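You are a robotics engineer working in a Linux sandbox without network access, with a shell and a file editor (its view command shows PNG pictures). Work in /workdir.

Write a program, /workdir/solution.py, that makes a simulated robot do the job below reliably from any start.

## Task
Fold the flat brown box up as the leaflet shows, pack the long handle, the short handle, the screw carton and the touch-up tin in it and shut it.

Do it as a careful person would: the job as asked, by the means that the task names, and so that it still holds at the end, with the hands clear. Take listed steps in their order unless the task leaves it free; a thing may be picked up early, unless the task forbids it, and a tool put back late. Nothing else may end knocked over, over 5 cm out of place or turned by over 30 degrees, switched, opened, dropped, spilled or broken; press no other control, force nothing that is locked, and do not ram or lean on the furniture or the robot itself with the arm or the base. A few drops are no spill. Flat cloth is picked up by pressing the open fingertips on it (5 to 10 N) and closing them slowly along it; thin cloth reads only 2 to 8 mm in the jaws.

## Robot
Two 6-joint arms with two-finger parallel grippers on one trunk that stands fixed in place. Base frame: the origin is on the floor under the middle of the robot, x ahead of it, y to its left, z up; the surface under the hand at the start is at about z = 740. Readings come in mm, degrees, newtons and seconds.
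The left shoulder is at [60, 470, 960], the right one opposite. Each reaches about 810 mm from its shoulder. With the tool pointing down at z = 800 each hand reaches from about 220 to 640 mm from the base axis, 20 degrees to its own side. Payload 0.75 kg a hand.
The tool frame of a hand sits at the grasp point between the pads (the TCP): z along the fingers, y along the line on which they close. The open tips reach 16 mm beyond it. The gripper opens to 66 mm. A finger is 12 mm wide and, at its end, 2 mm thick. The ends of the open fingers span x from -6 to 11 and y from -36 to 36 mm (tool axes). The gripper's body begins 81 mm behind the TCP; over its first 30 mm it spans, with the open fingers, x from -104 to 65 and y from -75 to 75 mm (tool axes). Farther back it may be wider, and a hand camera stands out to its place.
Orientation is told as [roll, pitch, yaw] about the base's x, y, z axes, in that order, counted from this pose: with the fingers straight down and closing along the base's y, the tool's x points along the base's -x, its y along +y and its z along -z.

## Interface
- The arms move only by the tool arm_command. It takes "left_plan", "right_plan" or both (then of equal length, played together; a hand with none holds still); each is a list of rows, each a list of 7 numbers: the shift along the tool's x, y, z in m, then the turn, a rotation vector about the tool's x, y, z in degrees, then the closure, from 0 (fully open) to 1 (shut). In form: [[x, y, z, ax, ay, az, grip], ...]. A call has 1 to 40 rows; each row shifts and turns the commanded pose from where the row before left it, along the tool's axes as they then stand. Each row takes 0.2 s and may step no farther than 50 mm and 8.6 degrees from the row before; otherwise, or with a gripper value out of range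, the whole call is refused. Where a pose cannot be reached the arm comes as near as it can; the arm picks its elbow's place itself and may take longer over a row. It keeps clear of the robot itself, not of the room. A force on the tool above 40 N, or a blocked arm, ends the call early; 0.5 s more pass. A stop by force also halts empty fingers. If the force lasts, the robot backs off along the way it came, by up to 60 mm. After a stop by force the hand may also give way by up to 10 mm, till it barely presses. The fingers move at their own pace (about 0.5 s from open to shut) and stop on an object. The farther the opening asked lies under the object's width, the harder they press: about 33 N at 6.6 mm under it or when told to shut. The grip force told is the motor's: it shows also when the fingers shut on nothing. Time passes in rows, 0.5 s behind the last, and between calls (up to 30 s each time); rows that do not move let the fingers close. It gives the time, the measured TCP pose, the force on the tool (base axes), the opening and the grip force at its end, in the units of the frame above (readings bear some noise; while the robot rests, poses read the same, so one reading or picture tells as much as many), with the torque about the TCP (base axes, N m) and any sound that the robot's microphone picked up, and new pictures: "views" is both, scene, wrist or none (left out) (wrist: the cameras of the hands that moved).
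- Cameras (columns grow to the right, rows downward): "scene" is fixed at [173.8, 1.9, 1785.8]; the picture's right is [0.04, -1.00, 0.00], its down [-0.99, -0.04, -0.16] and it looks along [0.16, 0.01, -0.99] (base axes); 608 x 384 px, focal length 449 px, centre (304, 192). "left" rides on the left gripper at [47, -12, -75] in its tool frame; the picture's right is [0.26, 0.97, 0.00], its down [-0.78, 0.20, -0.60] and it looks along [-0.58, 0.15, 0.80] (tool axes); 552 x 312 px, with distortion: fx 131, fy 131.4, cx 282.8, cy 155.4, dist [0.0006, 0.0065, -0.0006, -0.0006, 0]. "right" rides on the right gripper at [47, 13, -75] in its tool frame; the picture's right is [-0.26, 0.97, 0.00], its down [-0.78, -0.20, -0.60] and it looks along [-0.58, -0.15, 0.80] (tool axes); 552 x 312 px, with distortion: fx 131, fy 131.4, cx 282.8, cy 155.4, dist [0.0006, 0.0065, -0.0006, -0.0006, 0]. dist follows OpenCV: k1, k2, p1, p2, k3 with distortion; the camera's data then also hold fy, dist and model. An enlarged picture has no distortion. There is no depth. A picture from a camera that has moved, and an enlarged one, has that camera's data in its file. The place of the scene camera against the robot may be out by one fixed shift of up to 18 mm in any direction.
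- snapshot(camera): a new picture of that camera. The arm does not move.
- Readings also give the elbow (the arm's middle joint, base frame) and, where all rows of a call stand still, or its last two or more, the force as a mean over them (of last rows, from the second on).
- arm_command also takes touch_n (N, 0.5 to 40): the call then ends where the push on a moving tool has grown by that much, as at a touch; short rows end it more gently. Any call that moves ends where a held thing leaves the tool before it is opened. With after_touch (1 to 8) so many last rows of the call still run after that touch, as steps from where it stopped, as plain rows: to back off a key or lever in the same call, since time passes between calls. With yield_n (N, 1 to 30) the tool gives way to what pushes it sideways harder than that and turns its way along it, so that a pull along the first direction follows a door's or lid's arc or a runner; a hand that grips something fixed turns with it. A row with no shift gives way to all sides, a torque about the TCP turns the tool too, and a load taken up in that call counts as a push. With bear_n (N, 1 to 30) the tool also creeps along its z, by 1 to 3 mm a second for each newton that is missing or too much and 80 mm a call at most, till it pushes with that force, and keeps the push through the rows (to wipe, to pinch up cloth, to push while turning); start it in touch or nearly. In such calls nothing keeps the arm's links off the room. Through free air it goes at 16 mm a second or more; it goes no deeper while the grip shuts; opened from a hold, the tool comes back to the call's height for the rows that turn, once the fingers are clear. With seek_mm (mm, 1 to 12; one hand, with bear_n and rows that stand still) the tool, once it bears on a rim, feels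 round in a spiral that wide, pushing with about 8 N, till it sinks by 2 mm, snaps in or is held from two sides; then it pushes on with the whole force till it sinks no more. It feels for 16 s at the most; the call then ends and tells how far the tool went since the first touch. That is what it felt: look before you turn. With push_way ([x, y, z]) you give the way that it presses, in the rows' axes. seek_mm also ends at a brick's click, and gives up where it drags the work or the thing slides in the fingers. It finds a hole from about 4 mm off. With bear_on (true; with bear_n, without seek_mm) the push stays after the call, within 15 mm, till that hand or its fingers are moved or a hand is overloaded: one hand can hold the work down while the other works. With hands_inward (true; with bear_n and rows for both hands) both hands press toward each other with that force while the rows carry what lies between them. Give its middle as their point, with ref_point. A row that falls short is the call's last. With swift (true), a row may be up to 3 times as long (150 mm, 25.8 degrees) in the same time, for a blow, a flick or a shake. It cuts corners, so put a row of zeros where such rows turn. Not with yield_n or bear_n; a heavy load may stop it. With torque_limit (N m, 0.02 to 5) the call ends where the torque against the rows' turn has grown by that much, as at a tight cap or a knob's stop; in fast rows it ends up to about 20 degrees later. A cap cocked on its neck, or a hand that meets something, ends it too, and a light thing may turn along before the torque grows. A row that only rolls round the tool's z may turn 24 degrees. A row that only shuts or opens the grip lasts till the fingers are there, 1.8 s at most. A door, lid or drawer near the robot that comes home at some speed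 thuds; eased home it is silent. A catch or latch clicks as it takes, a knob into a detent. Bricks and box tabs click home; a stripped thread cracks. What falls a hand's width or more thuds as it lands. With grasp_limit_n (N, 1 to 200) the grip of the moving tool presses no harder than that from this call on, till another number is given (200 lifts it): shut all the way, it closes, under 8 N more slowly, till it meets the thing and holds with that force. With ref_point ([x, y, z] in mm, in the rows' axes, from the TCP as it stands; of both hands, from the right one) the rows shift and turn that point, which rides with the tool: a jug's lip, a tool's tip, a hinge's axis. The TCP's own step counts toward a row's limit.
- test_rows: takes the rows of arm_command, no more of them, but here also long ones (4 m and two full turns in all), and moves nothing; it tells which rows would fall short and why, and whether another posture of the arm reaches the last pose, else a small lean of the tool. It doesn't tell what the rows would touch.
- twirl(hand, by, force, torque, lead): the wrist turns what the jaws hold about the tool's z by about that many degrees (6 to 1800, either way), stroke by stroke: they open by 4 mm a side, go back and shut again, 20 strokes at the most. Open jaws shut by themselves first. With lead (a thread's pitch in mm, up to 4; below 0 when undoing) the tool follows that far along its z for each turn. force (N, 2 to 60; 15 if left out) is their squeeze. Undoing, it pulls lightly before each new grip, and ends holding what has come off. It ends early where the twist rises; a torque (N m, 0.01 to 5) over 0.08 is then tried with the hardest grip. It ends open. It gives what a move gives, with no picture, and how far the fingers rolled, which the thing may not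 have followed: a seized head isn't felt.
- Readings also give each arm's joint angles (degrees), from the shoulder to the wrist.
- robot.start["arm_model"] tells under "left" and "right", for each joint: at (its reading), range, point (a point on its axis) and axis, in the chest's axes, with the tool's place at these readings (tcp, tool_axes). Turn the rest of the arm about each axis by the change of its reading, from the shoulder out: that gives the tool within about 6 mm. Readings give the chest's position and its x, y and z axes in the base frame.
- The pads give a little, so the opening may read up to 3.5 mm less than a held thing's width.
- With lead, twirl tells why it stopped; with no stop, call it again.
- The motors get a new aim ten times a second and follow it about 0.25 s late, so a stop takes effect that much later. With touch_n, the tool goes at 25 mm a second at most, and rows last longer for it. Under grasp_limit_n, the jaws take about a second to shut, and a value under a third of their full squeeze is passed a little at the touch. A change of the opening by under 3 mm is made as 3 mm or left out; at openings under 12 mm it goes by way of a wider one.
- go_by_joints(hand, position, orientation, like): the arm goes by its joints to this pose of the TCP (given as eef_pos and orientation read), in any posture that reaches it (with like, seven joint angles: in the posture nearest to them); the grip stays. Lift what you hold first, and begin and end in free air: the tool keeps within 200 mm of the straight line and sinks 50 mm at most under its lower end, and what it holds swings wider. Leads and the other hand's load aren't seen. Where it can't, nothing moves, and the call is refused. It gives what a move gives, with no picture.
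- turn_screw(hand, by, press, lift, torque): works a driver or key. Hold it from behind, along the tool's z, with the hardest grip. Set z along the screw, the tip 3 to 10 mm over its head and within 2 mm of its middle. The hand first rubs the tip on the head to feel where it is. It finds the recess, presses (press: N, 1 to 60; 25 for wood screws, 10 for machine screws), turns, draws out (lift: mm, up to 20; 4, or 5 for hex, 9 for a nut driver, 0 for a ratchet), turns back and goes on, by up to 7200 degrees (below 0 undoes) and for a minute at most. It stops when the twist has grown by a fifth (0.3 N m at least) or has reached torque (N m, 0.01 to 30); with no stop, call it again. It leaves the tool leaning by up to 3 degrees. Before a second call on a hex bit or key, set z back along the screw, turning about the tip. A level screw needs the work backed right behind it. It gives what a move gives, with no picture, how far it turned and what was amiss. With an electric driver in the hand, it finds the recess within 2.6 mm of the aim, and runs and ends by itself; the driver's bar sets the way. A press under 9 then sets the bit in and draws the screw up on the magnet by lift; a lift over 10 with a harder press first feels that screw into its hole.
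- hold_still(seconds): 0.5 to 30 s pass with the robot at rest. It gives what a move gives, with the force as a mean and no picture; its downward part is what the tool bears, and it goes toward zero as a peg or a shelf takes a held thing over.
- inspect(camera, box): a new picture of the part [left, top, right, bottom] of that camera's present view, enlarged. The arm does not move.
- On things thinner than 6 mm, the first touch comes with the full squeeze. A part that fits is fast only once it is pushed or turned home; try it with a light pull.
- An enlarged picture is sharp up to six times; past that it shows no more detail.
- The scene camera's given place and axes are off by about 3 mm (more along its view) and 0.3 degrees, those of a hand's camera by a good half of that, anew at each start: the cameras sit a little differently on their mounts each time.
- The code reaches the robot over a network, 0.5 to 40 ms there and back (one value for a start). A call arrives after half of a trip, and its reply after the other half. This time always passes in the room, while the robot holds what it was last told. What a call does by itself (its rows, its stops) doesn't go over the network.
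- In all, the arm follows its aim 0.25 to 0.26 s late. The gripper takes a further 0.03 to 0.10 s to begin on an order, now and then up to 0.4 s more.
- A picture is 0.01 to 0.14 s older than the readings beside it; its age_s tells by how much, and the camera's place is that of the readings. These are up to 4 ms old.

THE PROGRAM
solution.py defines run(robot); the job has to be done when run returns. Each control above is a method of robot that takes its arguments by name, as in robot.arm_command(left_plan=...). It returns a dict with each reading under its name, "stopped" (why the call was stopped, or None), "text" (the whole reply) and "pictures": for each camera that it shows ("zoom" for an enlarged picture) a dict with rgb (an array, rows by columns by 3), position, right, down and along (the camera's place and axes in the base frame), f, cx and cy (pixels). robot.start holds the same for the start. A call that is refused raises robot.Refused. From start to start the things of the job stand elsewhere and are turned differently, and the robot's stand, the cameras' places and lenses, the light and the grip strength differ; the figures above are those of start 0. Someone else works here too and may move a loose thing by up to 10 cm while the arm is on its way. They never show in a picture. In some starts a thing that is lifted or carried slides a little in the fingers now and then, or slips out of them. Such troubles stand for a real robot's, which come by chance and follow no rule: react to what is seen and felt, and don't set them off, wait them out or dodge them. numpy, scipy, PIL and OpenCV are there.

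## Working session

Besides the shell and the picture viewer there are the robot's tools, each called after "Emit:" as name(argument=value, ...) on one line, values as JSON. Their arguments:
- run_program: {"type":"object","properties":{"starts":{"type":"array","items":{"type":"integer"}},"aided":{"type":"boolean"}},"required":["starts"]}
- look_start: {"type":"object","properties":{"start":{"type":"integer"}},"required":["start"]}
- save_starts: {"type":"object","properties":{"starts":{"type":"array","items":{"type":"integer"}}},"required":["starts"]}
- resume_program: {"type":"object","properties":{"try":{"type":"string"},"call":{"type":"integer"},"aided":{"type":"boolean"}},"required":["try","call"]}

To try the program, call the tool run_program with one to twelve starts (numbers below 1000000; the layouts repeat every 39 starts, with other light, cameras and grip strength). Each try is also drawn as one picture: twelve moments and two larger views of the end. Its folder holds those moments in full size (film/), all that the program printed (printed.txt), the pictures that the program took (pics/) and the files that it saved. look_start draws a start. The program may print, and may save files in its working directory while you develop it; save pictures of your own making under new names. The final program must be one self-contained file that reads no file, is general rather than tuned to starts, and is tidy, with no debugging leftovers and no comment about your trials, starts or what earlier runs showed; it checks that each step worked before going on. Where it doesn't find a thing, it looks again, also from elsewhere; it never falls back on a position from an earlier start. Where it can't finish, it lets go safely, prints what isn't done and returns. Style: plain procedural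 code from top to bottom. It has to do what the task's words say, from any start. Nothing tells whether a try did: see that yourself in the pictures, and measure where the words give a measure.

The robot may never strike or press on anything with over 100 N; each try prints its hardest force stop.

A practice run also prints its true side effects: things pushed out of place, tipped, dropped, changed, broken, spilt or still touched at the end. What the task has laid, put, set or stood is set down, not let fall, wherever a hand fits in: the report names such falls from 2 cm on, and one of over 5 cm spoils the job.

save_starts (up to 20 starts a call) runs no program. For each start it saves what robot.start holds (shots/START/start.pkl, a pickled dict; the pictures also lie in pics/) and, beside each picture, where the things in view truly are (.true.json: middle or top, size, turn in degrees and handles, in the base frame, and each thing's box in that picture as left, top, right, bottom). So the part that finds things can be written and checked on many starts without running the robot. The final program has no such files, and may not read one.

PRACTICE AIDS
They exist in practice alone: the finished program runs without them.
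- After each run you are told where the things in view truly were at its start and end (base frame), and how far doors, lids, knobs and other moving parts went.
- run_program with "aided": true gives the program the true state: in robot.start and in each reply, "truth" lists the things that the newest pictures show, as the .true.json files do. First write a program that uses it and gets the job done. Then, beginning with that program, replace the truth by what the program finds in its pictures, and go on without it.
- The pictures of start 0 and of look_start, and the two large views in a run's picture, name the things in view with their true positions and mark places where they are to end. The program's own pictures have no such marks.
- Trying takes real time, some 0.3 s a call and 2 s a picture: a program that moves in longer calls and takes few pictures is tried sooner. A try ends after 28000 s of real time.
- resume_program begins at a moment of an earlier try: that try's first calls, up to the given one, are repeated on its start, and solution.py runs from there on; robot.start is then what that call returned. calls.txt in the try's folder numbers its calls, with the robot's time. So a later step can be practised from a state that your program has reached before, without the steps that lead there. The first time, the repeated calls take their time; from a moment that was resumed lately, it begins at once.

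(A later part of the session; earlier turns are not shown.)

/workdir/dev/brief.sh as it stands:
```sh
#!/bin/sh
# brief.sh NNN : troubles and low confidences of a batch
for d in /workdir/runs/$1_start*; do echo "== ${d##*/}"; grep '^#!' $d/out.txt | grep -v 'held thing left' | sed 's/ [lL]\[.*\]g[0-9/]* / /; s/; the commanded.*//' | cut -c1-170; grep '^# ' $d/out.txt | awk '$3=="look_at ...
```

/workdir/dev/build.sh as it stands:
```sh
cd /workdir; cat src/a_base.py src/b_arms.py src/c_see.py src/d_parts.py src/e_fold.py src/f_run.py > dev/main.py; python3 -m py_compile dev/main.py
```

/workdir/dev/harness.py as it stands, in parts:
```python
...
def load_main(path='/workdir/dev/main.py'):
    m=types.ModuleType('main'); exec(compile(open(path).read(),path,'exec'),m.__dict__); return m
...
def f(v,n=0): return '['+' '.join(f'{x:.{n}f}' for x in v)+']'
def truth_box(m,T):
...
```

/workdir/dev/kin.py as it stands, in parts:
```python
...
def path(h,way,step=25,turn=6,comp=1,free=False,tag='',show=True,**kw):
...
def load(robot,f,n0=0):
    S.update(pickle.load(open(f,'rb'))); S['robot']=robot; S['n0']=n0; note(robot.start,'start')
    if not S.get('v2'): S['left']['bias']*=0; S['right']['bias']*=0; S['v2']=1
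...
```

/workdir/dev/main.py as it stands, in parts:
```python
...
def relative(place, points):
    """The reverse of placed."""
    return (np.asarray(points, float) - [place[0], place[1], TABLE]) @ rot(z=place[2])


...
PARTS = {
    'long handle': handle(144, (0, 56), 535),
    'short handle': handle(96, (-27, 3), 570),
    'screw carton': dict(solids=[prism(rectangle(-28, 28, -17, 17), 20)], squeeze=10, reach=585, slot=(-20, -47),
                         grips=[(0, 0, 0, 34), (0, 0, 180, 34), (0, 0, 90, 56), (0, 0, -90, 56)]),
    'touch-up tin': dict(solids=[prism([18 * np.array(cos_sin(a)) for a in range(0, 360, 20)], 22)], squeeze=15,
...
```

Emit:
run_program(starts=[221,224,227,228,229,230,231,232], aided=true)

```text
start 221: the program ran to its end; ended at 1078 s after 455 calls; force stops 0; side effects: none; picture: runs/098_start221/film.png
truly, at the start (base frame, mm): flat brown box middle [256.0, 125.0, 741.0], turned -2.0 degrees; long handle middle [453.0, -326.0, 748.0], turned -159.0 degrees; flat brown box inside top [256.0, 126.0, 743.0], turned -2.0 degrees; short handle middle [360.0, -191.0, 748.0], turned -96.0 degrees; screw carton middle [224.0, -145.0, 750.0], turned -151.0 degrees; touch-up tin middle [263.0, -356.0, 751.0], turned 106.0 degrees; flat brown box front wall middle [252.0, 9.0, 741.0], turned to -0.0 degrees (shut 90.0, open 0.0); flat brown box wall top middle [251.0, -18.0, 741.0], turned to -0.0 degrees (shut 90.0, open 0.0); flat brown box inner wall middle [250.0, -45.0, 741.0], turned to 0.0 degrees (shut 90.0, open 0.0); flat brown box right front ear middle [378.0, 3.0, 741.0], turned to -0.0 degrees (shut 90.0, open 0.0); flat brown box right side middle [382.0, 121.0, 741.0], turned to 0.0 degrees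 (shut 90.0, open 0.0); flat brown box back wall middle [260.0, 240.0, 741.0], turned to -0.0 degrees (shut 90.0, open 0.0); flat brown box right back ear middle [385.0, 236.0, 741.0], turned to 0.0 degrees (shut 90.0, open 0.0); flat brown box lid middle [264.0, 351.0, 741.0], turned to 0.0 degrees (shut 90.0, open 0.0); leaflet middle [654.0, 191.0, 873.0], turned -91.0 degrees; packed carton middle [715.0, -352.0, 890.0], turned -95.0 degrees
truly, at the end (base frame, mm): flat brown box middle [390.0, -58.0, 741.0], turned -3.0 degrees; flat brown box inside top [390.0, -56.0, 743.0], turned -3.0 degrees; short handle middle [359.0, -54.0, 751.0], turned -4.0 degrees; screw carton middle [365.0, -101.0, 753.0], turned -4.0 degrees; flat brown box wall top middle [385.0, -146.0, 790.0], turned to 84.7 degrees (shut 90.0, open 0.0); flat brown box front wall middle [385.0, -150.0, 766.0], turned to 89.4 degrees (shut 90.0, open 0.0); flat brown box lid flap middle [385.0, -138.0, 770.0], turned to 87.7 degrees (shut 90.0, open 0.0); flat brown box inner wall middle [385.0, -142.0, 767.0], turned to 94.4 degrees (shut 90.0, open 0.0); flat brown box lid middle [390.0, -51.0, 789.0], turned to 92.1 degrees (shut 90.0, open 0.0); flat brown box right lid wing middle [484.0, -60.0, 771.0], turned to 98.0 degrees (shut 90.0, open 0.0); flat brown box right side middle [492.0, -64.0, 766.0], turned to 89.6 degrees (shut 90.0, open 0.0); flat brown box left lid wing middle [294.0, -49.0, 771.0], turned to 92.4 degrees (shut 90.0, open 0.0); flat brown box left side middle [289.0, -52.0, 766.0], turned to 91.4 degrees (shut 90.0, open 0.0); leaflet middle [658.0, 190.0, 873.0], turned -92.0 degrees; flat brown box back wall middle [396.0, 34.0, 766.0], turned to 88.0 degrees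 (shut 90.0, open 0.0); flat brown box left back ear middle [321.0, 32.0, 765.0], turned to 96.1 degrees (shut 90.0, open 0.0)
truly, parts that move: flat brown box front wall turns from 90 (shut) to 0 (open) degrees: -0 at the start, -0 to 90.6 on the way, 89.4 at the end; flat brown box wall top turns from 90 (shut) to 0 (open) degrees: -0 at the start, -0 to 88.5 on the way, 84.7 at the end; flat brown box inner wall turns from 90 (shut) to 0 (open) degrees: 0 at the start, 0 to 111.6 on the way, 94.4 at the end; flat brown box right front ear turns from 90 (shut) to 0 (open) degrees: -0 at the start, -33.8 to 150.3 on the way, 89.6 at the end; flat brown box right side turns from 90 (shut) to 0 (open) degrees: 0 at the start, 0 to 148.4 on the way, 89.6 at the end; flat brown box back wall turns from 90 (shut) to 0 (open) degrees: -0 at the start, -2.1 to 90.7 on the way, 88 at the end; flat brown box right back ear turns from 90 (shut) to 0 (open) degrees: 0 at the start, -33.8 to 172 on the way, 94 at the end; flat brown box lid turns from 90 (shut) to 0 (open) degrees: 0 at the start, -2 to 92.1 on the way, 92.1 at the end

start 224: the program ran to its end; ended at 1129 s after 466 calls; force stops 0; side effects: none; picture: runs/098_start224/film.png
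truly, at the start (base frame, mm): flat brown box middle [333.0, 310.0, 741.0], turned -17.0 degrees; long handle middle [246.0, -39.0, 748.0], turned -84.0 degrees; flat brown box inside top [334.0, 312.0, 743.0], turned -17.0 degrees; short handle middle [522.0, -10.0, 748.0], turned 49.0 degrees; screw carton middle [363.0, -202.0, 750.0], turned -46.0 degrees; touch-up tin middle [405.0, 20.0, 751.0], turned -82.0 degrees; flat brown box back wall middle [367.0, 421.0, 741.0], turned to -0.0 degrees (shut 90.0, open 0.0); flat brown box right back ear middle [487.0, 384.0, 741.0], turned to 0.0 degrees (shut 90.0, open 0.0); flat brown box right side middle [454.0, 274.0, 741.0], turned to 0.0 degrees (shut 90.0, open 0.0); flat brown box lid middle [399.0, 527.0, 741.0], turned to 0.0 degrees (shut 90.0, open 0.0); flat brown box left back ear middle [247.0, 457.0, 741.0], turned to 0.0 degrees (shut 90.0, open 0.0); flat brown box right lid wing middle [511.0, 496.0, 741.0], turned to 0.0 degrees (shut 90.0, open 0.0); flat brown box left side middle [213.0, 347.0, 741.0], turned to 0.0 degrees (shut 90.0, open 0.0); flat brown box front wall middle [300.0, 199.0, 741.0], turned to -0.0 degrees (shut 90.0, open 0.0); flat brown box right front ear middle [419.0, 161.0, 741.0], turned to -0.0 degrees (shut 90.0, open 0.0); flat brown box left lid wing middle [289.0, 563.0, 741.0], turned to 0.0 degrees (shut 90.0, open 0.0)
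truly, at the end (base frame, mm): flat brown box middle [391.0, -54.0, 741.0], turned -2.0 degrees; flat brown box inside top [391.0, -52.0, 743.0], turned -2.0 degrees; flat brown box wall top middle [388.0, -142.0, 790.0], turned to 82.1 degrees (shut 90.0, open 0.0); flat brown box front wall middle [388.0, -145.0, 766.0], turned to 89.5 degrees (shut 90.0, open 0.0); flat brown box inner wall middle [388.0, -138.0, 767.0], turned to 97.0 degrees (shut 90.0, open 0.0); flat brown box lid flap middle [388.0, -135.0, 763.0], turned to 87.7 degrees (shut 90.0, open 0.0); flat brown box right front ear middle [460.0, -145.0, 766.0], turned to 89.6 degrees (shut 90.0, open 0.0); flat brown box lid middle [391.0, -48.0, 786.0], turned to 92.5 degrees (shut 90.0, open 0.0); flat brown box right lid wing middle [486.0, -55.0, 768.0], turned to 98.0 degrees (shut 90.0, open 0.0); flat brown box right side middle [493.0, -58.0, 766.0], turned to 89.5 degrees (shut 90.0, open 0.0); flat brown box left lid wing middle [296.0, -47.0, 767.0], turned to 93.8 degrees (shut 90.0, open 0.0); flat brown box left side middle [290.0, -50.0, 766.0], turned to 91.5 degrees (shut 90.0, open 0.0); leaflet middle [669.0, 285.0, 873.0], turned -89.0 degrees; flat brown box back wall middle [395.0, 38.0, 766.0], turned to 89.7 degrees (shut 90.0, open 0.0); flat brown box left back ear middle [321.0, 36.0, 765.0], turned to 93.4 degrees (shut 90.0, open 0.0); packed carton middle [715.0, -202.0, 890.0], turned -95.0 degrees
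truly, parts that move: flat brown box back wall turns from 90 (shut) to 0 (open) degrees: -0 at the start, -4.3 to 90.7 on the way, 89.7 at the end; flat brown box right back ear turns from 90 (shut) to 0 (open) degrees: 0 at the start, -18.9 to 172 on the way, 91.8 at the end; flat brown box right side turns from 90 (shut) to 0 (open) degrees: 0 at the start, 0 to 144.9 on the way, 89.5 at the end; flat brown box lid turns from 90 (shut) to 0 (open) degrees: 0 at the start, -2.2 to 92.5 on the way, 92.5 at the end; flat brown box left back ear turns from 90 (shut) to 0 (open) degrees: 0 at the start, -28.1 to 172 on the way, 93.4 at the end; flat brown box right lid wing turns from 90 (shut) to 0 (open) degrees: 0 at the start, 0 to 172 on the way, 98 at the end; flat brown box left side turns from 90 (shut) to 0 (open) degrees: 0 at the start, 0 to 148.7 on the way, 91.5 at the end; flat brown box front wall turns from 90 (shut) to 0 (open) degrees: -0 at the start, -0 to 90.6 on the way, 89.5 at the end

start 227: the program ran to its end; ended at 1029 s after 430 calls; force stops 0; side effects: none; picture: runs/098_start227/film.png
truly, at the start (base frame, mm): flat brown box middle [392.0, 114.0, 741.0], turned 11.0 degrees; long handle middle [288.0, -247.0, 748.0], turned 5.0 degrees; flat brown box inside top [391.0, 116.0, 743.0], turned 11.0 degrees; short handle middle [437.0, -276.0, 748.0], turned -146.0 degrees; screw carton middle [235.0, -69.0, 750.0], turned -8.0 degrees; touch-up tin middle [401.0, -180.0, 751.0], turned 54.0 degrees; packed carton middle [715.0, -402.0, 890.0], turned -95.0 degrees; flat brown box left side middle [268.0, 90.0, 741.0], turned to 0.0 degrees (shut 90.0, open 0.0); flat brown box front wall middle [413.0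, 0.0, 741.0], turned to -0.0 degrees (shut 90.0, open 0.0); flat brown box left front ear middle [290.0, -25.0, 741.0], turned to -0.0 degrees (shut 90.0, open 0.0); flat brown box back wall middle [370.0, 228.0, 741.0], turned to -0.0 degrees (shut 90.0, open 0.0); flat brown box wall top middle [418.0, -27.0, 741.0], turned to -0.0 degrees (shut 90.0, open 0.0); flat brown box left back ear middle [247.0, 204.0, 741.0], turned to 0.0 degrees (shut 90.0, open 0.0); flat brown box inner wall middle [423.0, -53.0, 741.0], turned to 0.0 degrees (shut 90.0, open 0.0); flat brown box right side middle [515.0, 137.0, 741.0], turned to 0.0 degrees (shut 90.0, open 0.0); packed carton middle [715.0, -410.0, 790.0], turned -86.0 degrees
truly, at the end (base frame, mm): flat brown box middle [409.0, -58.0, 741.0], turned -3.0 degrees; flat brown box inside top [409.0, -57.0, 743.0], turned -3.0 degrees; flat brown box wall top middle [404.0, -147.0, 790.0], turned to 85.2 degrees (shut 90.0, open 0.0); flat brown box front wall middle [404.0, -150.0, 766.0], turned to 89.4 degrees (shut 90.0, open 0.0); flat brown box lid flap middle [405.0, -139.0, 770.0], turned to 87.7 degrees (shut 90.0, open 0.0); flat brown box inner wall middle [404.0, -143.0, 767.0], turned to 93.9 degrees (shut 90.0, open 0.0); flat brown box right front ear middle [477.0, -150.0, 766.0], turned to 89.6 degrees (shut 90.0, open 0.0); flat brown box lid middle [410.0, -52.0, 789.0], turned to 92.1 degrees (shut 90.0, open 0.0); flat brown box right lid wing middle [504.0, -60.0, 771.0], turned to 97.9 degrees (shut 90.0, open 0.0); flat brown box right side middle [511.0, -64.0, 766.0], turned to 89.6 degrees (shut 90.0, open 0.0); flat brown box left lid wing middle [313.0, -49.0, 771.0], turned to 92.9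 degrees (shut 90.0, open 0.0); flat brown box left side middle [308.0, -53.0, 766.0], turned to 91.6 degrees (shut 90.0, open 0.0); flat brown box back wall middle [414.0, 34.0, 766.0], turned to 87.9 degrees (shut 90.0, open 0.0); flat brown box left back ear middle [340.0, 31.0, 765.0], turned to 95.9 degrees (shut 90.0, open 0.0); flat brown box right back ear middle [489.0, 24.0, 766.0], turned to 94.2 degrees (shut 90.0, open 0.0); packed carton middle [715.0, -402.0, 890.0], turned -95.0 degrees
truly, parts that move: flat brown box left side turns from 90 (shut) to 0 (open) degrees: 0 at the start, 0 to 148.2 on the way, 91.6 at the end; flat brown box front wall turns from 90 (shut) to 0 (open) degrees: -0 at the start, -0 to 90.6 on the way, 89.4 at the end; flat brown box left front ear turns from 90 (shut) to 0 (open) degrees: -0 at the start, -27.2 to 155.5 on the way, 89.6 at the end; flat brown box back wall turns from 90 (shut) to 0 (open) degrees: -0 at the start, -1.4 to 90.7 on the way, 87.9 at the end; flat brown box wall top turns from 90 (shut) to 0 (open) degrees: -0 at the start, -0 to 89.3 on the way, 85.2 at the end; flat brown box left back ear turns from 90 (shut) to 0 (open) degrees: 0 at the start, -27.4 to 172 on the way, 95.9 at the end; flat brown box inner wall turns from 90 (shut) to 0 (open) degrees: 0 at the start, 0 to 110.4 on the way, 93.9 at the end; flat brown box right side turns from 90 (shut) to 0 (open) degrees: 0 at the start, 0 to 145.1 on the way, 89.6 at the end

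start 228: the program ran to its end; ended at 1073 s after 448 calls; force stops 0; side effects: none; picture: runs/098_start228/film.png
truly, at the start (base frame, mm): flat brown box middle [372.0, 190.0, 741.0], turned -1.0 degrees; long handle middle [292.0, -52.0, 748.0], turned -8.0 degrees; flat brown box inside top [372.0, 192.0, 743.0], turned -1.0 degrees; short handle middle [396.0, -272.0, 748.0], turned 91.0 degrees; screw carton middle [415.0, -87.0, 750.0], turned -157.0 degrees; touch-up tin middle [397.0, -165.0, 751.0], turned 79.0 degrees; flat brown box inner wall middle [369.0, 20.0, 741.0], turned to 0.0 degrees (shut 90.0, open 0.0); flat brown box wall top middle [369.0, 47.0, 741.0], turned to -0.0 degrees (shut 90.0, open 0.0); flat brown box front wall middle [370.0, 75.0, 741.0], turned to -0.0 degrees (shut 90.0, open 0.0); flat brown box left side middle [247.0, 193.0, 741.0], turned to 0.0 degrees (shut 90.0, open 0.0); flat brown box left front ear middle [244.0, 76.0, 741.0], turned to -0.0 degrees (shut 90.0, open 0.0); flat brown box right front ear middle [495.0, 70.0, 741.0], turned to -0.0 degrees (shut 90.0, open 0.0); flat brown box left back ear middle [249.0, 308.0, 741.0], turned to 0.0 degrees (shut 90.0, open 0.0); flat brown box back wall middle [375.0, 306.0, 741.0], turned to -0.0 degrees (shut 90.0, open 0.0); packed carton middle [715.0, -252.0, 890.0], turned -95.0 degrees; flat brown box right side middle [498.0, 188.0, 741.0], turned to 0.0 degrees (shut 90.0, open 0.0)
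truly, at the end (base frame, mm): flat brown box middle [388.0, -47.0, 741.0], turned -1.0 degrees; flat brown box inside top [388.0, -45.0, 743.0], turned -1.0 degrees; flat brown box wall top middle [386.0, -135.0, 790.0], turned to 84.3 degrees (shut 90.0, open 0.0); flat brown box front wall middle [386.0, -138.0, 766.0], turned to 89.4 degrees (shut 90.0, open 0.0); flat brown box lid flap middle [386.0, -127.0, 770.0], turned to 87.8 degrees (shut 90.0, open 0.0); flat brown box inner wall middle [386.0, -131.0, 767.0], turned to 94.8 degrees (shut 90.0, open 0.0); flat brown box right front ear middle [459.0, -136.0, 766.0], turned to 89.6 degrees (shut 90.0, open 0.0); flat brown box lid middle [388.0, -40.0, 790.0], turned to 91.9 degrees (shut 90.0, open 0.0); leaflet middle [630.0, 288.0, 873.0], turned -89.0 degrees; flat brown box right lid wing middle [482.0, -45.0, 771.0], turned to 97.8 degrees (shut 90.0, open 0.0); flat brown box left lid wing middle [292.0, -42.0, 771.0], turned to 92.3 degrees (shut 90.0, open 0.0); flat brown box right side middle [489.0, -48.0, 766.0], turned to 89.6 degrees (shut 90.0, open 0.0); flat brown box left side middle [287.0, -45.0, 766.0], turned to 91.3 degrees (shut 90.0, open 0.0); flat brown box back wall middle [389.0, 46.0, 766.0], turned to 88.0 degrees (shut 90.0, open 0.0); flat brown box right back ear middle [464.0, 38.0, 766.0], turned to 94.8 degrees (shut 90.0, open 0.0); flat brown box left back ear middle [315.0, 40.0, 765.0], turned to 96.5 degrees (shut 90.0, open 0.0)
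truly, parts that move: flat brown box inner wall turns from 90 (shut) to 0 (open) degrees: 0 at the start, 0 to 111.2 on the way, 94.8 at the end; flat brown box wall top turns from 90 (shut) to 0 (open) degrees: -0 at the start, -0 to 88.8 on the way, 84.3 at the end; flat brown box front wall turns from 90 (shut) to 0 (open) degrees: -0 at the start, -0 to 90.6 on the way, 89.4 at the end; flat brown box left side turns from 90 (shut) to 0 (open) degrees: 0 at the start, 0 to 146.9 on the way, 91.3 at the end; flat brown box left front ear turns from 90 (shut) to 0 (open) degrees: -0 at the start, -23.7 to 154.1 on the way, 89.6 at the end; flat brown box right front ear turns from 90 (shut) to 0 (open) degrees: -0 at the start, -28.7 to 148.7 on the way, 89.6 at the end; flat brown box left back ear turns from 90 (shut) to 0 (open) degrees: 0 at the start, -24 to 172 on the way, 96.5 at the end; flat brown box back wall turns from 90 (shut) to 0 (open) degrees: -0 at the start, -0 to 90.7 on the way, 88 at the end

start 229: the program ran to its end; ended at 1067 s after 441 calls; force stops 0; side effects: none; picture: runs/098_start229/film.png
truly, at the start (base frame, mm): flat brown box middle [430.0, 191.0, 741.0], turned 3.0 degrees; long handle middle [283.0, -91.0, 748.0], turned 146.0 degrees; flat brown box inside top [430.0, 193.0, 743.0], turned 3.0 degrees; short handle middle [290.0, -247.0, 748.0], turned 153.0 degrees; screw carton middle [411.0, -183.0, 750.0], turned -161.0 degrees; touch-up tin middle [527.0, -86.0, 751.0], turned 66.0 degrees; flat brown box left side middle [304.0, 185.0, 741.0], turned to 0.0 degrees (shut 90.0, open 0.0); flat brown box left front ear middle [310.0, 68.0, 741.0], turned to -0.0 degrees (shut 90.0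, open 0.0); flat brown box front wall middle [436.0, 76.0, 741.0], turned to -0.0 degrees (shut 90.0, open 0.0); flat brown box wall top middle [437.0, 48.0, 741.0], turned to -0.0 degrees (shut 90.0, open 0.0); flat brown box inner wall middle [438.0, 21.0, 741.0], turned to 0.0 degrees (shut 90.0, open 0.0); flat brown box left back ear middle [299.0, 300.0, 741.0], turned to 0.0 degrees (shut 90.0, open 0.0); flat brown box back wall middle [424.0, 307.0, 741.0], turned to -0.0 degrees (shut 90.0, open 0.0); flat brown box right side middle [555.0, 198.0, 741.0], turned to 0.0 degrees (shut 90.0, open 0.0); flat brown box right front ear middle [561.0, 80.0, 741.0], turned to -0.0 degrees (shut 90.0, open 0.0); leaflet middle [684.0, 167.0, 873.0], turned -87.0 degrees
truly, at the end (base frame, mm): flat brown box middle [393.0, -68.0, 741.0], turned -3.0 degrees; flat brown box inside top [393.0, -66.0, 743.0], turned -3.0 degrees; flat brown box wall top middle [388.0, -156.0, 790.0], turned to 82.6 degrees (shut 90.0, open 0.0); flat brown box front wall middle [388.0, -160.0, 766.0], turned to 89.5 degrees (shut 90.0, open 0.0); flat brown box inner wall middle [388.0, -152.0, 767.0], turned to 96.5 degrees (shut 90.0, open 0.0); flat brown box lid flap middle [389.0, -149.0, 763.0], turned to 87.7 degrees (shut 90.0, open 0.0); flat brown box lid middle [394.0, -63.0, 786.0], turned to 92.5 degrees (shut 90.0, open 0.0); flat brown box right lid wing middle [488.0, -71.0, 768.0], turned to 98.0 degrees (shut 90.0, open 0.0); flat brown box right side middle [495.0, -74.0, 766.0], turned to 89.5 degrees (shut 90.0, open 0.0); flat brown box left lid wing middle [297.0, -59.0, 767.0], turned to 92.4 degrees (shut 90.0, open 0.0); flat brown box left side middle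 [293.0, -62.0, 766.0], turned to 91.5 degrees (shut 90.0, open 0.0); flat brown box back wall middle [399.0, 24.0, 766.0], turned to 89.7 degrees (shut 90.0, open 0.0); flat brown box left back ear middle [325.0, 22.0, 765.0], turned to 94.5 degrees (shut 90.0, open 0.0); leaflet middle [684.0, 167.0, 873.0], turned -87.0 degrees; packed carton middle [715.0, -302.0, 890.0], turned -95.0 degrees; flat brown box right back ear middle [473.0, 14.0, 766.0], turned to 92.9 degrees (shut 90.0, open 0.0)
truly, parts that move: flat brown box left side turns from 90 (shut) to 0 (open) degrees: 0 at the start, 0 to 148.5 on the way, 91.5 at the end; flat brown box left front ear turns from 90 (shut) to 0 (open) degrees: -0 at the start, -27.7 to 158.8 on the way, 89.6 at the end; flat brown box front wall turns from 90 (shut) to 0 (open) degrees: -0 at the start, -0 to 90.6 on the way, 89.5 at the end; flat brown box wall top turns from 90 (shut) to 0 (open) degrees: -0 at the start, -0 to 89.4 on the way, 82.6 at the end; flat brown box inner wall turns from 90 (shut) to 0 (open) degrees: 0 at the start, 0 to 111 on the way, 96.5 at the end; flat brown box left back ear turns from 90 (shut) to 0 (open) degrees: 0 at the start, -27.9 to 172 on the way, 94.5 at the end; flat brown box back wall turns from 90 (shut) to 0 (open) degrees: -0 at the start, -2.4 to 90.7 on the way, 89.7 at the end; flat brown box right side turns from 90 (shut) to 0 (open) degrees: 0 at the start, 0 to 146 on the way, 89.5 at the end

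start 230: the program ran to its end; ended at 1082 s after 446 calls; force stops 0; side effects: none; picture: runs/098_start230/film.png
truly, at the start (base frame, mm): flat brown box middle [387.0, 274.0, 741.0], turned 16.0 degrees; long handle middle [433.0, -22.0, 748.0], turned -10.0 degrees; flat brown box inside top [387.0, 276.0, 743.0], turned 16.0 degrees; short handle middle [459.0, -157.0, 748.0], turned 136.0 degrees; screw carton middle [573.0, -108.0, 750.0], turned -60.0 degrees; touch-up tin middle [263.0, -241.0, 751.0], turned 63.0 degrees; flat brown box front wall middle [419.0, 163.0, 741.0], turned to -0.0 degrees (shut 90.0, open 0.0); flat brown box wall top middle [426.0, 137.0, 741.0], turned to -0.0 degrees (shut 90.0, open 0.0); flat brown box inner wall middle [434.0, 111.0, 741.0], turned to 0.0 degrees (shut 90.0, open 0.0); flat brown box left front ear middle [299.0, 127.0, 741.0], turned to -0.0 degrees (shut 90.0, open 0.0); flat brown box left side middle [266.0, 240.0, 741.0], turned to 0.0 degrees (shut 90.0, open 0.0); flat brown box right front ear middle [540.0, 196.0, 741.0], turned to -0.0 degrees (shut 90.0, open 0.0); flat brown box right side middle [508.0, 309.0, 741.0], turned to 0.0 degrees (shut 90.0, open 0.0); flat brown box back wall middle [356.0, 386.0, 741.0], turned to -0.0 degrees (shut 90.0, open 0.0); flat brown box left back ear middle [235.0, 351.0, 741.0], turned to 0.0 degrees (shut 90.0, open 0.0); leaflet middle [683.0, 233.0, 873.0], turned -84.0 degrees
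truly, at the end (base frame, mm): flat brown box middle [402.0, -59.0, 741.0], turned -1.0 degrees; flat brown box inside top [402.0, -57.0, 743.0], turned -1.0 degrees; flat brown box wall top middle [400.0, -147.0, 790.0], turned to 86.7 degrees (shut 90.0, open 0.0); flat brown box front wall middle [399.0, -151.0, 766.0], turned to 89.4 degrees (shut 90.0, open 0.0); flat brown box lid flap middle [400.0, -139.0, 769.0], turned to 87.5 degrees (shut 90.0, open 0.0); flat brown box inner wall middle [400.0, -143.0, 766.0], turned to 92.4 degrees (shut 90.0, open 0.0); flat brown box lid middle [402.0, -52.0, 789.0], turned to 92.2 degrees (shut 90.0, open 0.0); flat brown box right lid wing middle [496.0, -58.0, 771.0], turned to 98.1 degrees (shut 90.0, open 0.0); flat brown box right side middle [503.0, -61.0, 766.0], turned to 89.6 degrees (shut 90.0, open 0.0); flat brown box left lid wing middle [306.0, -53.0, 771.0], turned to 93.4 degrees (shut 90.0, open 0.0); flat brown box left side middle [301.0, -56.0, 766.0], turned to 91.1 degrees (shut 90.0, open 0.0); leaflet middle [683.0, 233.0, 873.0], turned -84.0 degrees; flat brown box back wall middle [404.0, 34.0, 766.0], turned to 87.9 degrees (shut 90.0, open 0.0); flat brown box left back ear middle [330.0, 29.0, 765.0], turned to 95.1 degrees (shut 90.0, open 0.0); flat brown box right back ear middle [479.0, 26.0, 766.0], turned to 94.0 degrees (shut 90.0, open 0.0); packed carton middle [765.0, -252.0, 890.0], turned -95.0 degrees
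truly, parts that move: flat brown box front wall turns from 90 (shut) to 0 (open) degrees: -0 at the start, -0 to 90.6 on the way, 89.4 at the end; flat brown box wall top turns from 90 (shut) to 0 (open) degrees: -0 at the start, -0 to 96.7 on the way, 86.7 at the end; flat brown box inner wall turns from 90 (shut) to 0 (open) degrees: 0 at the start, 0 to 110 on the way, 92.4 at the end; flat brown box left front ear turns from 90 (shut) to 0 (open) degrees: -0 at the start, -25.5 to 154.5 on the way, 89.6 at the end; flat brown box left side turns from 90 (shut) to 0 (open) degrees: 0 at the start, 0 to 147.5 on the way, 91.1 at the end; flat brown box right front ear turns from 90 (shut) to 0 (open) degrees: -0 at the start, -27.4 to 150 on the way, 89.6 at the end; flat brown box right side turns from 90 (shut) to 0 (open) degrees: 0 at the start, 0 to 146.3 on the way, 89.6 at the end; flat brown box back wall turns from 90 (shut) to 0 (open) degrees: -0 at the start, -2.4 to 90.8 on the way, 87.9 at the end

start 231: the program ran to its end; ended at 1063 s after 446 calls; force stops 0; side effects: none; picture: runs/098_start231/film.png
truly, at the start (base frame, mm): flat brown box middle [401.0, 183.0, 741.0], turned 26.0 degrees; long handle middle [570.0, -100.0, 748.0], turned 102.0 degrees; flat brown box inside top [400.0, 185.0, 743.0], turned 26.0 degrees; short handle middle [486.0, -240.0, 748.0], turned 43.0 degrees; screw carton middle [338.0, -80.0, 750.0], turned -175.0 degrees; touch-up tin middle [300.0, -140.0, 751.0], turned -8.0 degrees; flat brown box left side middle [289.0, 127.0, 741.0], turned to 0.0 degrees (shut 90.0, open 0.0); flat brown box front wall middle [453.0, 79.0, 741.0], turned to -0.0 degrees (shut 90.0, open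 0.0); flat brown box back wall middle [350.0, 287.0, 741.0], turned to -0.0 degrees (shut 90.0, open 0.0); flat brown box wall top middle [465.0, 55.0, 741.0], turned to -0.0 degrees (shut 90.0, open 0.0); flat brown box left front ear middle [341.0, 22.0, 741.0], turned to -0.0 degrees (shut 90.0, open 0.0); flat brown box right side middle [514.0, 239.0, 741.0], turned to 0.0 degrees (shut 90.0, open 0.0); flat brown box inner wall middle [477.0, 31.0, 741.0], turned to -0.0 degrees (shut 90.0, open 0.0); flat brown box left back ear middle [237.0, 230.0, 741.0], turned to 0.0 degrees (shut 90.0, open 0.0); flat brown box right front ear middle [566.0, 134.0, 741.0], turned to -0.0 degrees (shut 90.0, open 0.0); flat brown box right back ear middle [462.0, 342.0, 741.0], turned to 0.0 degrees (shut 90.0, open 0.0)
truly, at the end (base frame, mm): flat brown box middle [391.0, -67.0, 741.0], turned -3.0 degrees; flat brown box inside top [391.0, -66.0, 743.0], turned -3.0 degrees; flat brown box wall top middle [386.0, -156.0, 790.0], turned to 88.2 degrees (shut 90.0, open 0.0); flat brown box lid flap middle [386.0, -148.0, 771.0], turned to 88.0 degrees (shut 90.0, open 0.0); flat brown box front wall middle [386.0, -159.0, 766.0], turned to 89.4 degrees (shut 90.0, open 0.0); flat brown box inner wall middle [386.0, -152.0, 766.0], turned to 90.9 degrees (shut 90.0, open 0.0); flat brown box lid middle [391.0, -61.0, 790.0], turned to 91.7 degrees (shut 90.0, open 0.0); flat brown box right lid wing middle [485.0, -69.0, 771.0], turned to 98.4 degrees (shut 90.0, open 0.0); flat brown box left lid wing middle [295.0, -58.0, 771.0], turned to 93.1 degrees (shut 90.0, open 0.0); flat brown box right side middle [493.0, -73.0, 766.0], turned to 89.6 degrees (shut 90.0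, open 0.0); flat brown box left side middle [290.0, -61.0, 766.0], turned to 91.4 degrees (shut 90.0, open 0.0); flat brown box back wall middle [396.0, 25.0, 766.0], turned to 88.0 degrees (shut 90.0, open 0.0); flat brown box left back ear middle [322.0, 22.0, 765.0], turned to 96.4 degrees (shut 90.0, open 0.0); flat brown box right back ear middle [471.0, 14.0, 766.0], turned to 94.7 degrees (shut 90.0, open 0.0); leaflet middle [741.0, 128.0, 873.0], turned -85.0 degrees; packed carton middle [815.0, -252.0, 890.0], turned -95.0 degrees
truly, parts that move: flat brown box left side turns from 90 (shut) to 0 (open) degrees: 0 at the start, 0 to 149.1 on the way, 91.4 at the end; flat brown box front wall turns from 90 (shut) to 0 (open) degrees: -0 at the start, -0 to 90.6 on the way, 89.4 at the end; flat brown box back wall turns from 90 (shut) to 0 (open) degrees: -0 at the start, -3.7 to 90.8 on the way, 88 at the end; flat brown box wall top turns from 90 (shut) to 0 (open) degrees: -0 at the start, -0 to 97.1 on the way, 88.2 at the end; flat brown box left front ear turns from 90 (shut) to 0 (open) degrees: -0 at the start, -29.2 to 156 on the way, 89.6 at the end; flat brown box right side turns from 90 (shut) to 0 (open) degrees: 0 at the start, 0 to 145.2 on the way, 89.6 at the end; flat brown box inner wall turns from 90 (shut) to 0 (open) degrees: -0 at the start, -0 to 109.9 on the way, 90.9 at the end; flat brown box left back ear turns from 90 (shut) to 0 (open) degrees: 0 at the start, -29.4 to 172 on the way, 96.4 at the end

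start 232: the program ran to its end; ended at 1149 s after 493 calls; force stops 0; side effects: none; picture: runs/098_start232/film.png
truly, at the start (base frame, mm): flat brown box middle [263.0, 191.0, 741.0], turned -2.0 degrees; long handle middle [477.0, -99.0, 748.0], turned 52.0 degrees; flat brown box inside top [263.0, 193.0, 743.0], turned -2.0 degrees; short handle middle [260.0, -181.0, 748.0], turned -6.0 degrees; screw carton middle [340.0, -263.0, 750.0], turned 165.0 degrees; touch-up tin middle [266.0, -91.0, 751.0], turned 162.0 degrees; flat brown box right front ear middle [384.0, 69.0, 741.0], turned to -0.0 degrees (shut 90.0, open 0.0); flat brown box front wall middle [259.0, 75.0, 741.0], turned to -0.0 degrees (shut 90.0, open 0.0); flat brown box right side middle [389.0, 186.0, 741.0], turned to 0.0 degrees (shut 90.0, open 0.0); flat brown box wall top middle [257.0, 48.0, 741.0], turned to -0.0 degrees (shut 90.0, open 0.0); flat brown box inner wall middle [256.0, 21.0, 741.0], turned to 0.0 degrees (shut 90.0, open 0.0); flat brown box right back ear middle [393.0, 301.0, 741.0], turned to 0.0 degrees (shut 90.0, open 0.0); flat brown box back wall middle [268.0, 307.0, 741.0], turned to -0.0 degrees (shut 90.0, open 0.0); leaflet middle [630.0, 236.0, 873.0], turned -79.0 degrees; flat brown box right lid wing middle [388.0, 416.0, 741.0], turned to 0.0 degrees (shut 90.0, open 0.0); flat brown box lid middle [272.0, 417.0, 741.0], turned to 0.0 degrees (shut 90.0, open 0.0)
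truly, at the end (base frame, mm): flat brown box middle [395.0, -60.0, 741.0], turned -2.0 degrees; flat brown box inside top [395.0, -58.0, 743.0], turned -2.0 degrees; flat brown box wall top middle [392.0, -148.0, 790.0], turned to 88.0 degrees (shut 90.0, open 0.0); flat brown box front wall middle [392.0, -152.0, 766.0], turned to 89.4 degrees (shut 90.0, open 0.0); flat brown box lid flap middle [392.0, -140.0, 770.0], turned to 87.5 degrees (shut 90.0, open 0.0); flat brown box inner wall middle [392.0, -144.0, 766.0], turned to 91.1 degrees (shut 90.0, open 0.0); flat brown box lid middle [395.0, -53.0, 789.0], turned to 92.2 degrees (shut 90.0, open 0.0); flat brown box right lid wing middle [489.0, -59.0, 771.0], turned to 98.2 degrees (shut 90.0, open 0.0); leaflet middle [637.0, 236.0, 873.0], turned -80.0 degrees; flat brown box left lid wing middle [299.0, -54.0, 771.0], turned to 93.8 degrees (shut 90.0, open 0.0); flat brown box right side middle [496.0, -62.0, 766.0], turned to 89.5 degrees (shut 90.0, open 0.0); flat brown box left side middle [294.0, -57.0, 766.0], turned to 91.5 degrees (shut 90.0, open 0.0); flat brown box back wall middle [397.0, 33.0, 766.0], turned to 87.9 degrees (shut 90.0, open 0.0); flat brown box left back ear middle [323.0, 28.0, 765.0], turned to 95.2 degrees (shut 90.0, open 0.0); flat brown box right back ear middle [472.0, 25.0, 766.0], turned to 92.8 degrees (shut 90.0, open 0.0); packed carton middle [715.0, -302.0, 890.0], turned -95.0 degrees
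truly, parts that move: flat brown box right front ear turns from 90 (shut) to 0 (open) degrees: -0 at the start, -18.8 to 146.1 on the way, 89.6 at the end; flat brown box front wall turns from 90 (shut) to 0 (open) degrees: -0 at the start, -0 to 90.6 on the way, 89.4 at the end; flat brown box right side turns from 90 (shut) to 0 (open) degrees: 0 at the start, 0 to 144.9 on the way, 89.5 at the end; flat brown box wall top turns from 90 (shut) to 0 (open) degrees: -0 at the start, -0 to 97.8 on the way, 88 at the end; flat brown box inner wall turns from 90 (shut) to 0 (open) degrees: 0 at the start, 0 to 109.8 on the way, 91.1 at the end; flat brown box right back ear turns from 90 (shut) to 0 (open) degrees: 0 at the start, -19.1 to 172 on the way, 92.8 at the end; flat brown box back wall turns from 90 (shut) to 0 (open) degrees: -0 at the start, -1.6 to 90.7 on the way, 87.9 at the end; flat brown box right lid wing turns from 90 (shut) to 0 (open) degrees: 0 at the start, 0 to 172 on the way, 98.2 at the end
```

```bash
cd /workdir; cat > dev/inside.py <<'EOF'
"inside.py NNN : the parts' last true places in the box frame, just before the lid is worked on"
import sys,glob,pickle; sys.path.insert(0,'/workdir/dev')
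from harness import *
m=load_main()
for d in sorted(glob.glob(f'/workdir/runs/{sys.argv[1]}_start*')):
    D=pickle.load(open(d+'/data.pkl','rb')); r=[r for r in D if r['kind']=='survey'][-1]; T=r['T']; b=T['flat brown box']
    tp,_=truth_box(m,T); s=''
    for n in m.PARTS:
        p=m.relative(r['after']['place'],T[n]['centre']); s+=f" {n[:2]}{f([p[0]-m.PARTS[n]['slot'][0],p[1]-m.PARTS[n]['slot'][1],p[2]])}"
    print(d.split('/')[-1],s)
EOF
sh dev/brief.sh 098; python3 dev/inside.py 098; cp dev/main.py fallback_098.py
```

```text
== 098_start221
#! The box is folded, packed and shut.

== 098_start224
#! The box is folded, packed and shut.

== 098_start227
#! The box is folded, packed and shut.

== 098_start228
#! The box is folded, packed and shut.
448:0.82 
== 098_start229
#! The box is folded, packed and shut.

== 098_start230
#! The box is folded, packed and shut.

== 098_start231
#! The box is folded, packed and shut.

== 098_start232
#! The box is folded, packed and shut.

098_start221  lo[-0 -6 11] sh[-5 -6 11] sc[-5 -3 13] to[3 -8 14]
098_start224  lo[-8 -6 11] sh[-14 -7 11] sc[-11 2 13] to[-11 -6 14]
098_start227  lo[4 3 11] sh[-0 2 11] sc[4 9 13] to[6 2 14]
098_start228  lo[-6 -3 11] sh[-9 -5 11] sc[-6 -1 13] to[-5 -3 14]
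098_start229  lo[-0 -3 11] sh[1 -6 11] sc[-0 2 13] to[4 -7 14]
098_start230  lo[1 -3 11] sh[0 -4 11] sc[2 1 13] to[5 -3 14]
098_start231  lo[-9 -3 11] sh[-8 -3 11] sc[-4 3 13] to[-8 -5 14]
098_start232  lo[3 -3 11] sh[-0 -5 11] sc[1 0 13] to[1 -3 14]
```

```bash
cd /workdir && sh dev/build.sh; cmp dev/main.py fallback_098.py && echo same; wc -l dev/main.py; awk 'length>120' dev/main.py | wc -l; ls; cat solution.py | head -20
```

```text
same
1760 dev/main.py
0
dev
fallback_086.py
fallback_090.py
fallback_095.py
fallback_098.py
pics
runs
shots
solution.py
src
src_ctx10
src_ctx11
src_ctx12
src_ctx13
src_ctx7
src_ctx8
src_ctx9
start0
import sys; sys.path.insert(0,'/workdir/dev')
from harness import *
def run(robot):
    m,P=setup(robot,resume=None)
    def job():
        m.run(P)
    guarded(m,job)
```

```bash
cd /workdir && cat src/f_run.py
```

```text
# ---------------------------------------------------------------- the job

def attempt(action, arguments=(), changed=()):
    """Do something to the box, come clear of it whatever happens and look at it. Tells if the moves ran through."""
    smooth = True
    try:
        action(*arguments)
    except Trouble as trouble:
        print(f'{action.__name__}: {trouble}')
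        state['trunk'] += 7 * (str(trouble) == TRUNK)
        smooth = False
        let_go()
    look_at_box(*changed)
    return smooth


def bring_box():
    """Slide the box to a place that suits the present work, unless it is seen to lie well enough."""
    work = state['work']
    for slack in (17, 27, 40):
        goal = work_place(work)
        if drawback(box['place'], work) < drawback(goal, work) + slack:
            return
        attempt(carry_tray if box['angles']['front wall'] > LATCHED else slide_blank, [goal])


def fold(panel, least, action, *arguments, carrying=(), leeway=0):
    """Repeat an action until the panel is seen to stand at this angle or more; carrying names others that it bends.

    A panel in shadow can look flatter than it is, so after each repeat it may fall short by another leeway.
    """
    for repeat in range(6):
        if box['angles'][panel] >= least - leeway * max(repeat - 1, 0):
            return
        bring_box()
        attempt(action, arguments, [panel, *carrying])
    if box['angles'][panel] < least - leeway * 5:
        raise Trouble(f'the {panel} stays at {box["angles"][panel]:.0f} degrees')


def raise_panel(s, kind):
    """Crease a side or a wing unless it is well on its way, and fold it over. A mere crease hardly shows."""
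    panel = f'{END[s]} {kind}'
    if box['angles'][panel] < 48:
        smooth = attempt(*((crease_near_side, []) if panel == 'near side' else (crease_sideways, [s, kind])), [panel])
        if not smooth and box['angles'][panel] < 10:
            return
        bring_box()
    fold_over(s, kind)


def begin(robot):
    state.clear()
    state.update(robot=robot, reply=robot.start, scene=told_pose(robot.start['pictures']['scene']), adrift=False,
                 clicks=0, balks=0, work='near side', trunk=256)
    box.update(place=np.zeros(3), angles=dict.fromkeys(PANELS, 0.0))
    packed.clear()
    for hand in SIDE:
        position, rotation = forward(hand, read_joints(hand))
        axes, eye = told_pose(robot.start['pictures'][hand])
        arms[hand] = {'offsets': np.zeros(6), 'gap': 66,
                      'camera axes': rotation.T @ axes, 'camera': (eye - position) @ rotation}
        come_to_rest(hand, read_joints(hand), (position, rotation))


def get_ready():
    for hand, s in SIDE.items():
        swing(hand, np.array([300, s * 450, 1000.0]), rot(z=-s * 90) @ DOWN)
    if not any(calibrate(higher) for higher in (40, 0, 20)):
        raise Trouble('the cameras could not be calibrated on the flat box')
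    survey()
    places = [work_place(work) + [0, 80 * (work == 'tray'), 0] for work in NEEDS]
    clear_the_way(swept([box['place'], places[0]]) | swept(places))
    look_at_box()
    bring_box()
    if not calibrate():
        calibrate()
    look_at_box()


def fold_sides():
    for s, end in END.items():
        state['work'] = f'{end} side'
        fold(f'{end} side', 74, raise_panel, s, 'side', leeway=4)


def fold_ears():
    """Fold each ear in, and once more if it is seen to stick out when all are done."""
    state['work'] = 'ears'
    for first_round in (True, False):
        for which in ('front', 'back'):
            for s, end in END.items():
                if first_round:
                    box['angles'][f'{end} {which} ear'] = 0
                fold(f'{end} {which} ear', 45, fold_ear, s, which)


def latch_front():
    """Roll the front wall over unless it is seen to stand, and press it home. Handling can make it spring open."""
    fold('front wall', LATCHED, roll_front, carrying=('wall top', 'inner wall'))
    attempt(seat_front)


def fold_front():
    fold('front wall', 12, crease_front)
    latch_front()
    for s in END:
        attempt(pinch_back_ear, [s])


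def fold_wings():
    state['work'] = 'tray'
    for s, end in END.items():
        fold(f'{end} wing', 80, raise_panel, s, 'wing', leeway=4)


def fold_lid_flap():
    latch_front()
    fold('flap', 45, fold_flap)
    latch_front()


def pack_parts():
    """Pack the parts one by one, until each is seen in its slot. One that slips is taken up again where it fell."""
    survey()
    for _ in range(3):
        if len(packed) < len(PARTS):
            for name in PARTS:
                for _ in range(4):
                    if name not in packed and parts[name] is not None:
                        bring_box()
                        shift_part(name, footprint(box_at(box['place'], box['angles']), 45), into_box=True)
            survey()
    missing = [name for name, place in parts.items() if name not in packed and (place is None or not in_tray(place))]
    if missing:
        raise Trouble('could not pack the ' + ' and the '.join(missing))


def shut_box():
    for _ in range(5):
        bring_box()
        creased = box['angles']['back wall'] + box['angles']['lid'] > 14
        attempt(shut_lid if creased else crease_lid, [], ['back wall', 'lid'])
        if box['angles']['back wall'] + box['angles']['lid'] > 168:
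            return
    raise Trouble('the lid does not stay shut')


JOB = (('getting the flat box into place', get_ready), ('folding the sides up', fold_sides),
       ('folding the ears in', fold_ears), ('rolling the front wall over', fold_front),
       ('folding the wings up', fold_wings), ('folding the flap up', fold_lid_flap),
       ('packing the parts', pack_parts), ('shutting the lid', shut_box))


def run(robot):
    begin(robot)
    for number, (_, stage) in enumerate(JOB):
        try:
            stage()
        except (Trouble, robot.Refused) as trouble:
            let_go()
            print(f'Stopped: {trouble}. Not done: ' + ', '.join(task for task, _ in JOB[number:]) + '.')
            return
    print('The box is folded, packed and shut.')
```

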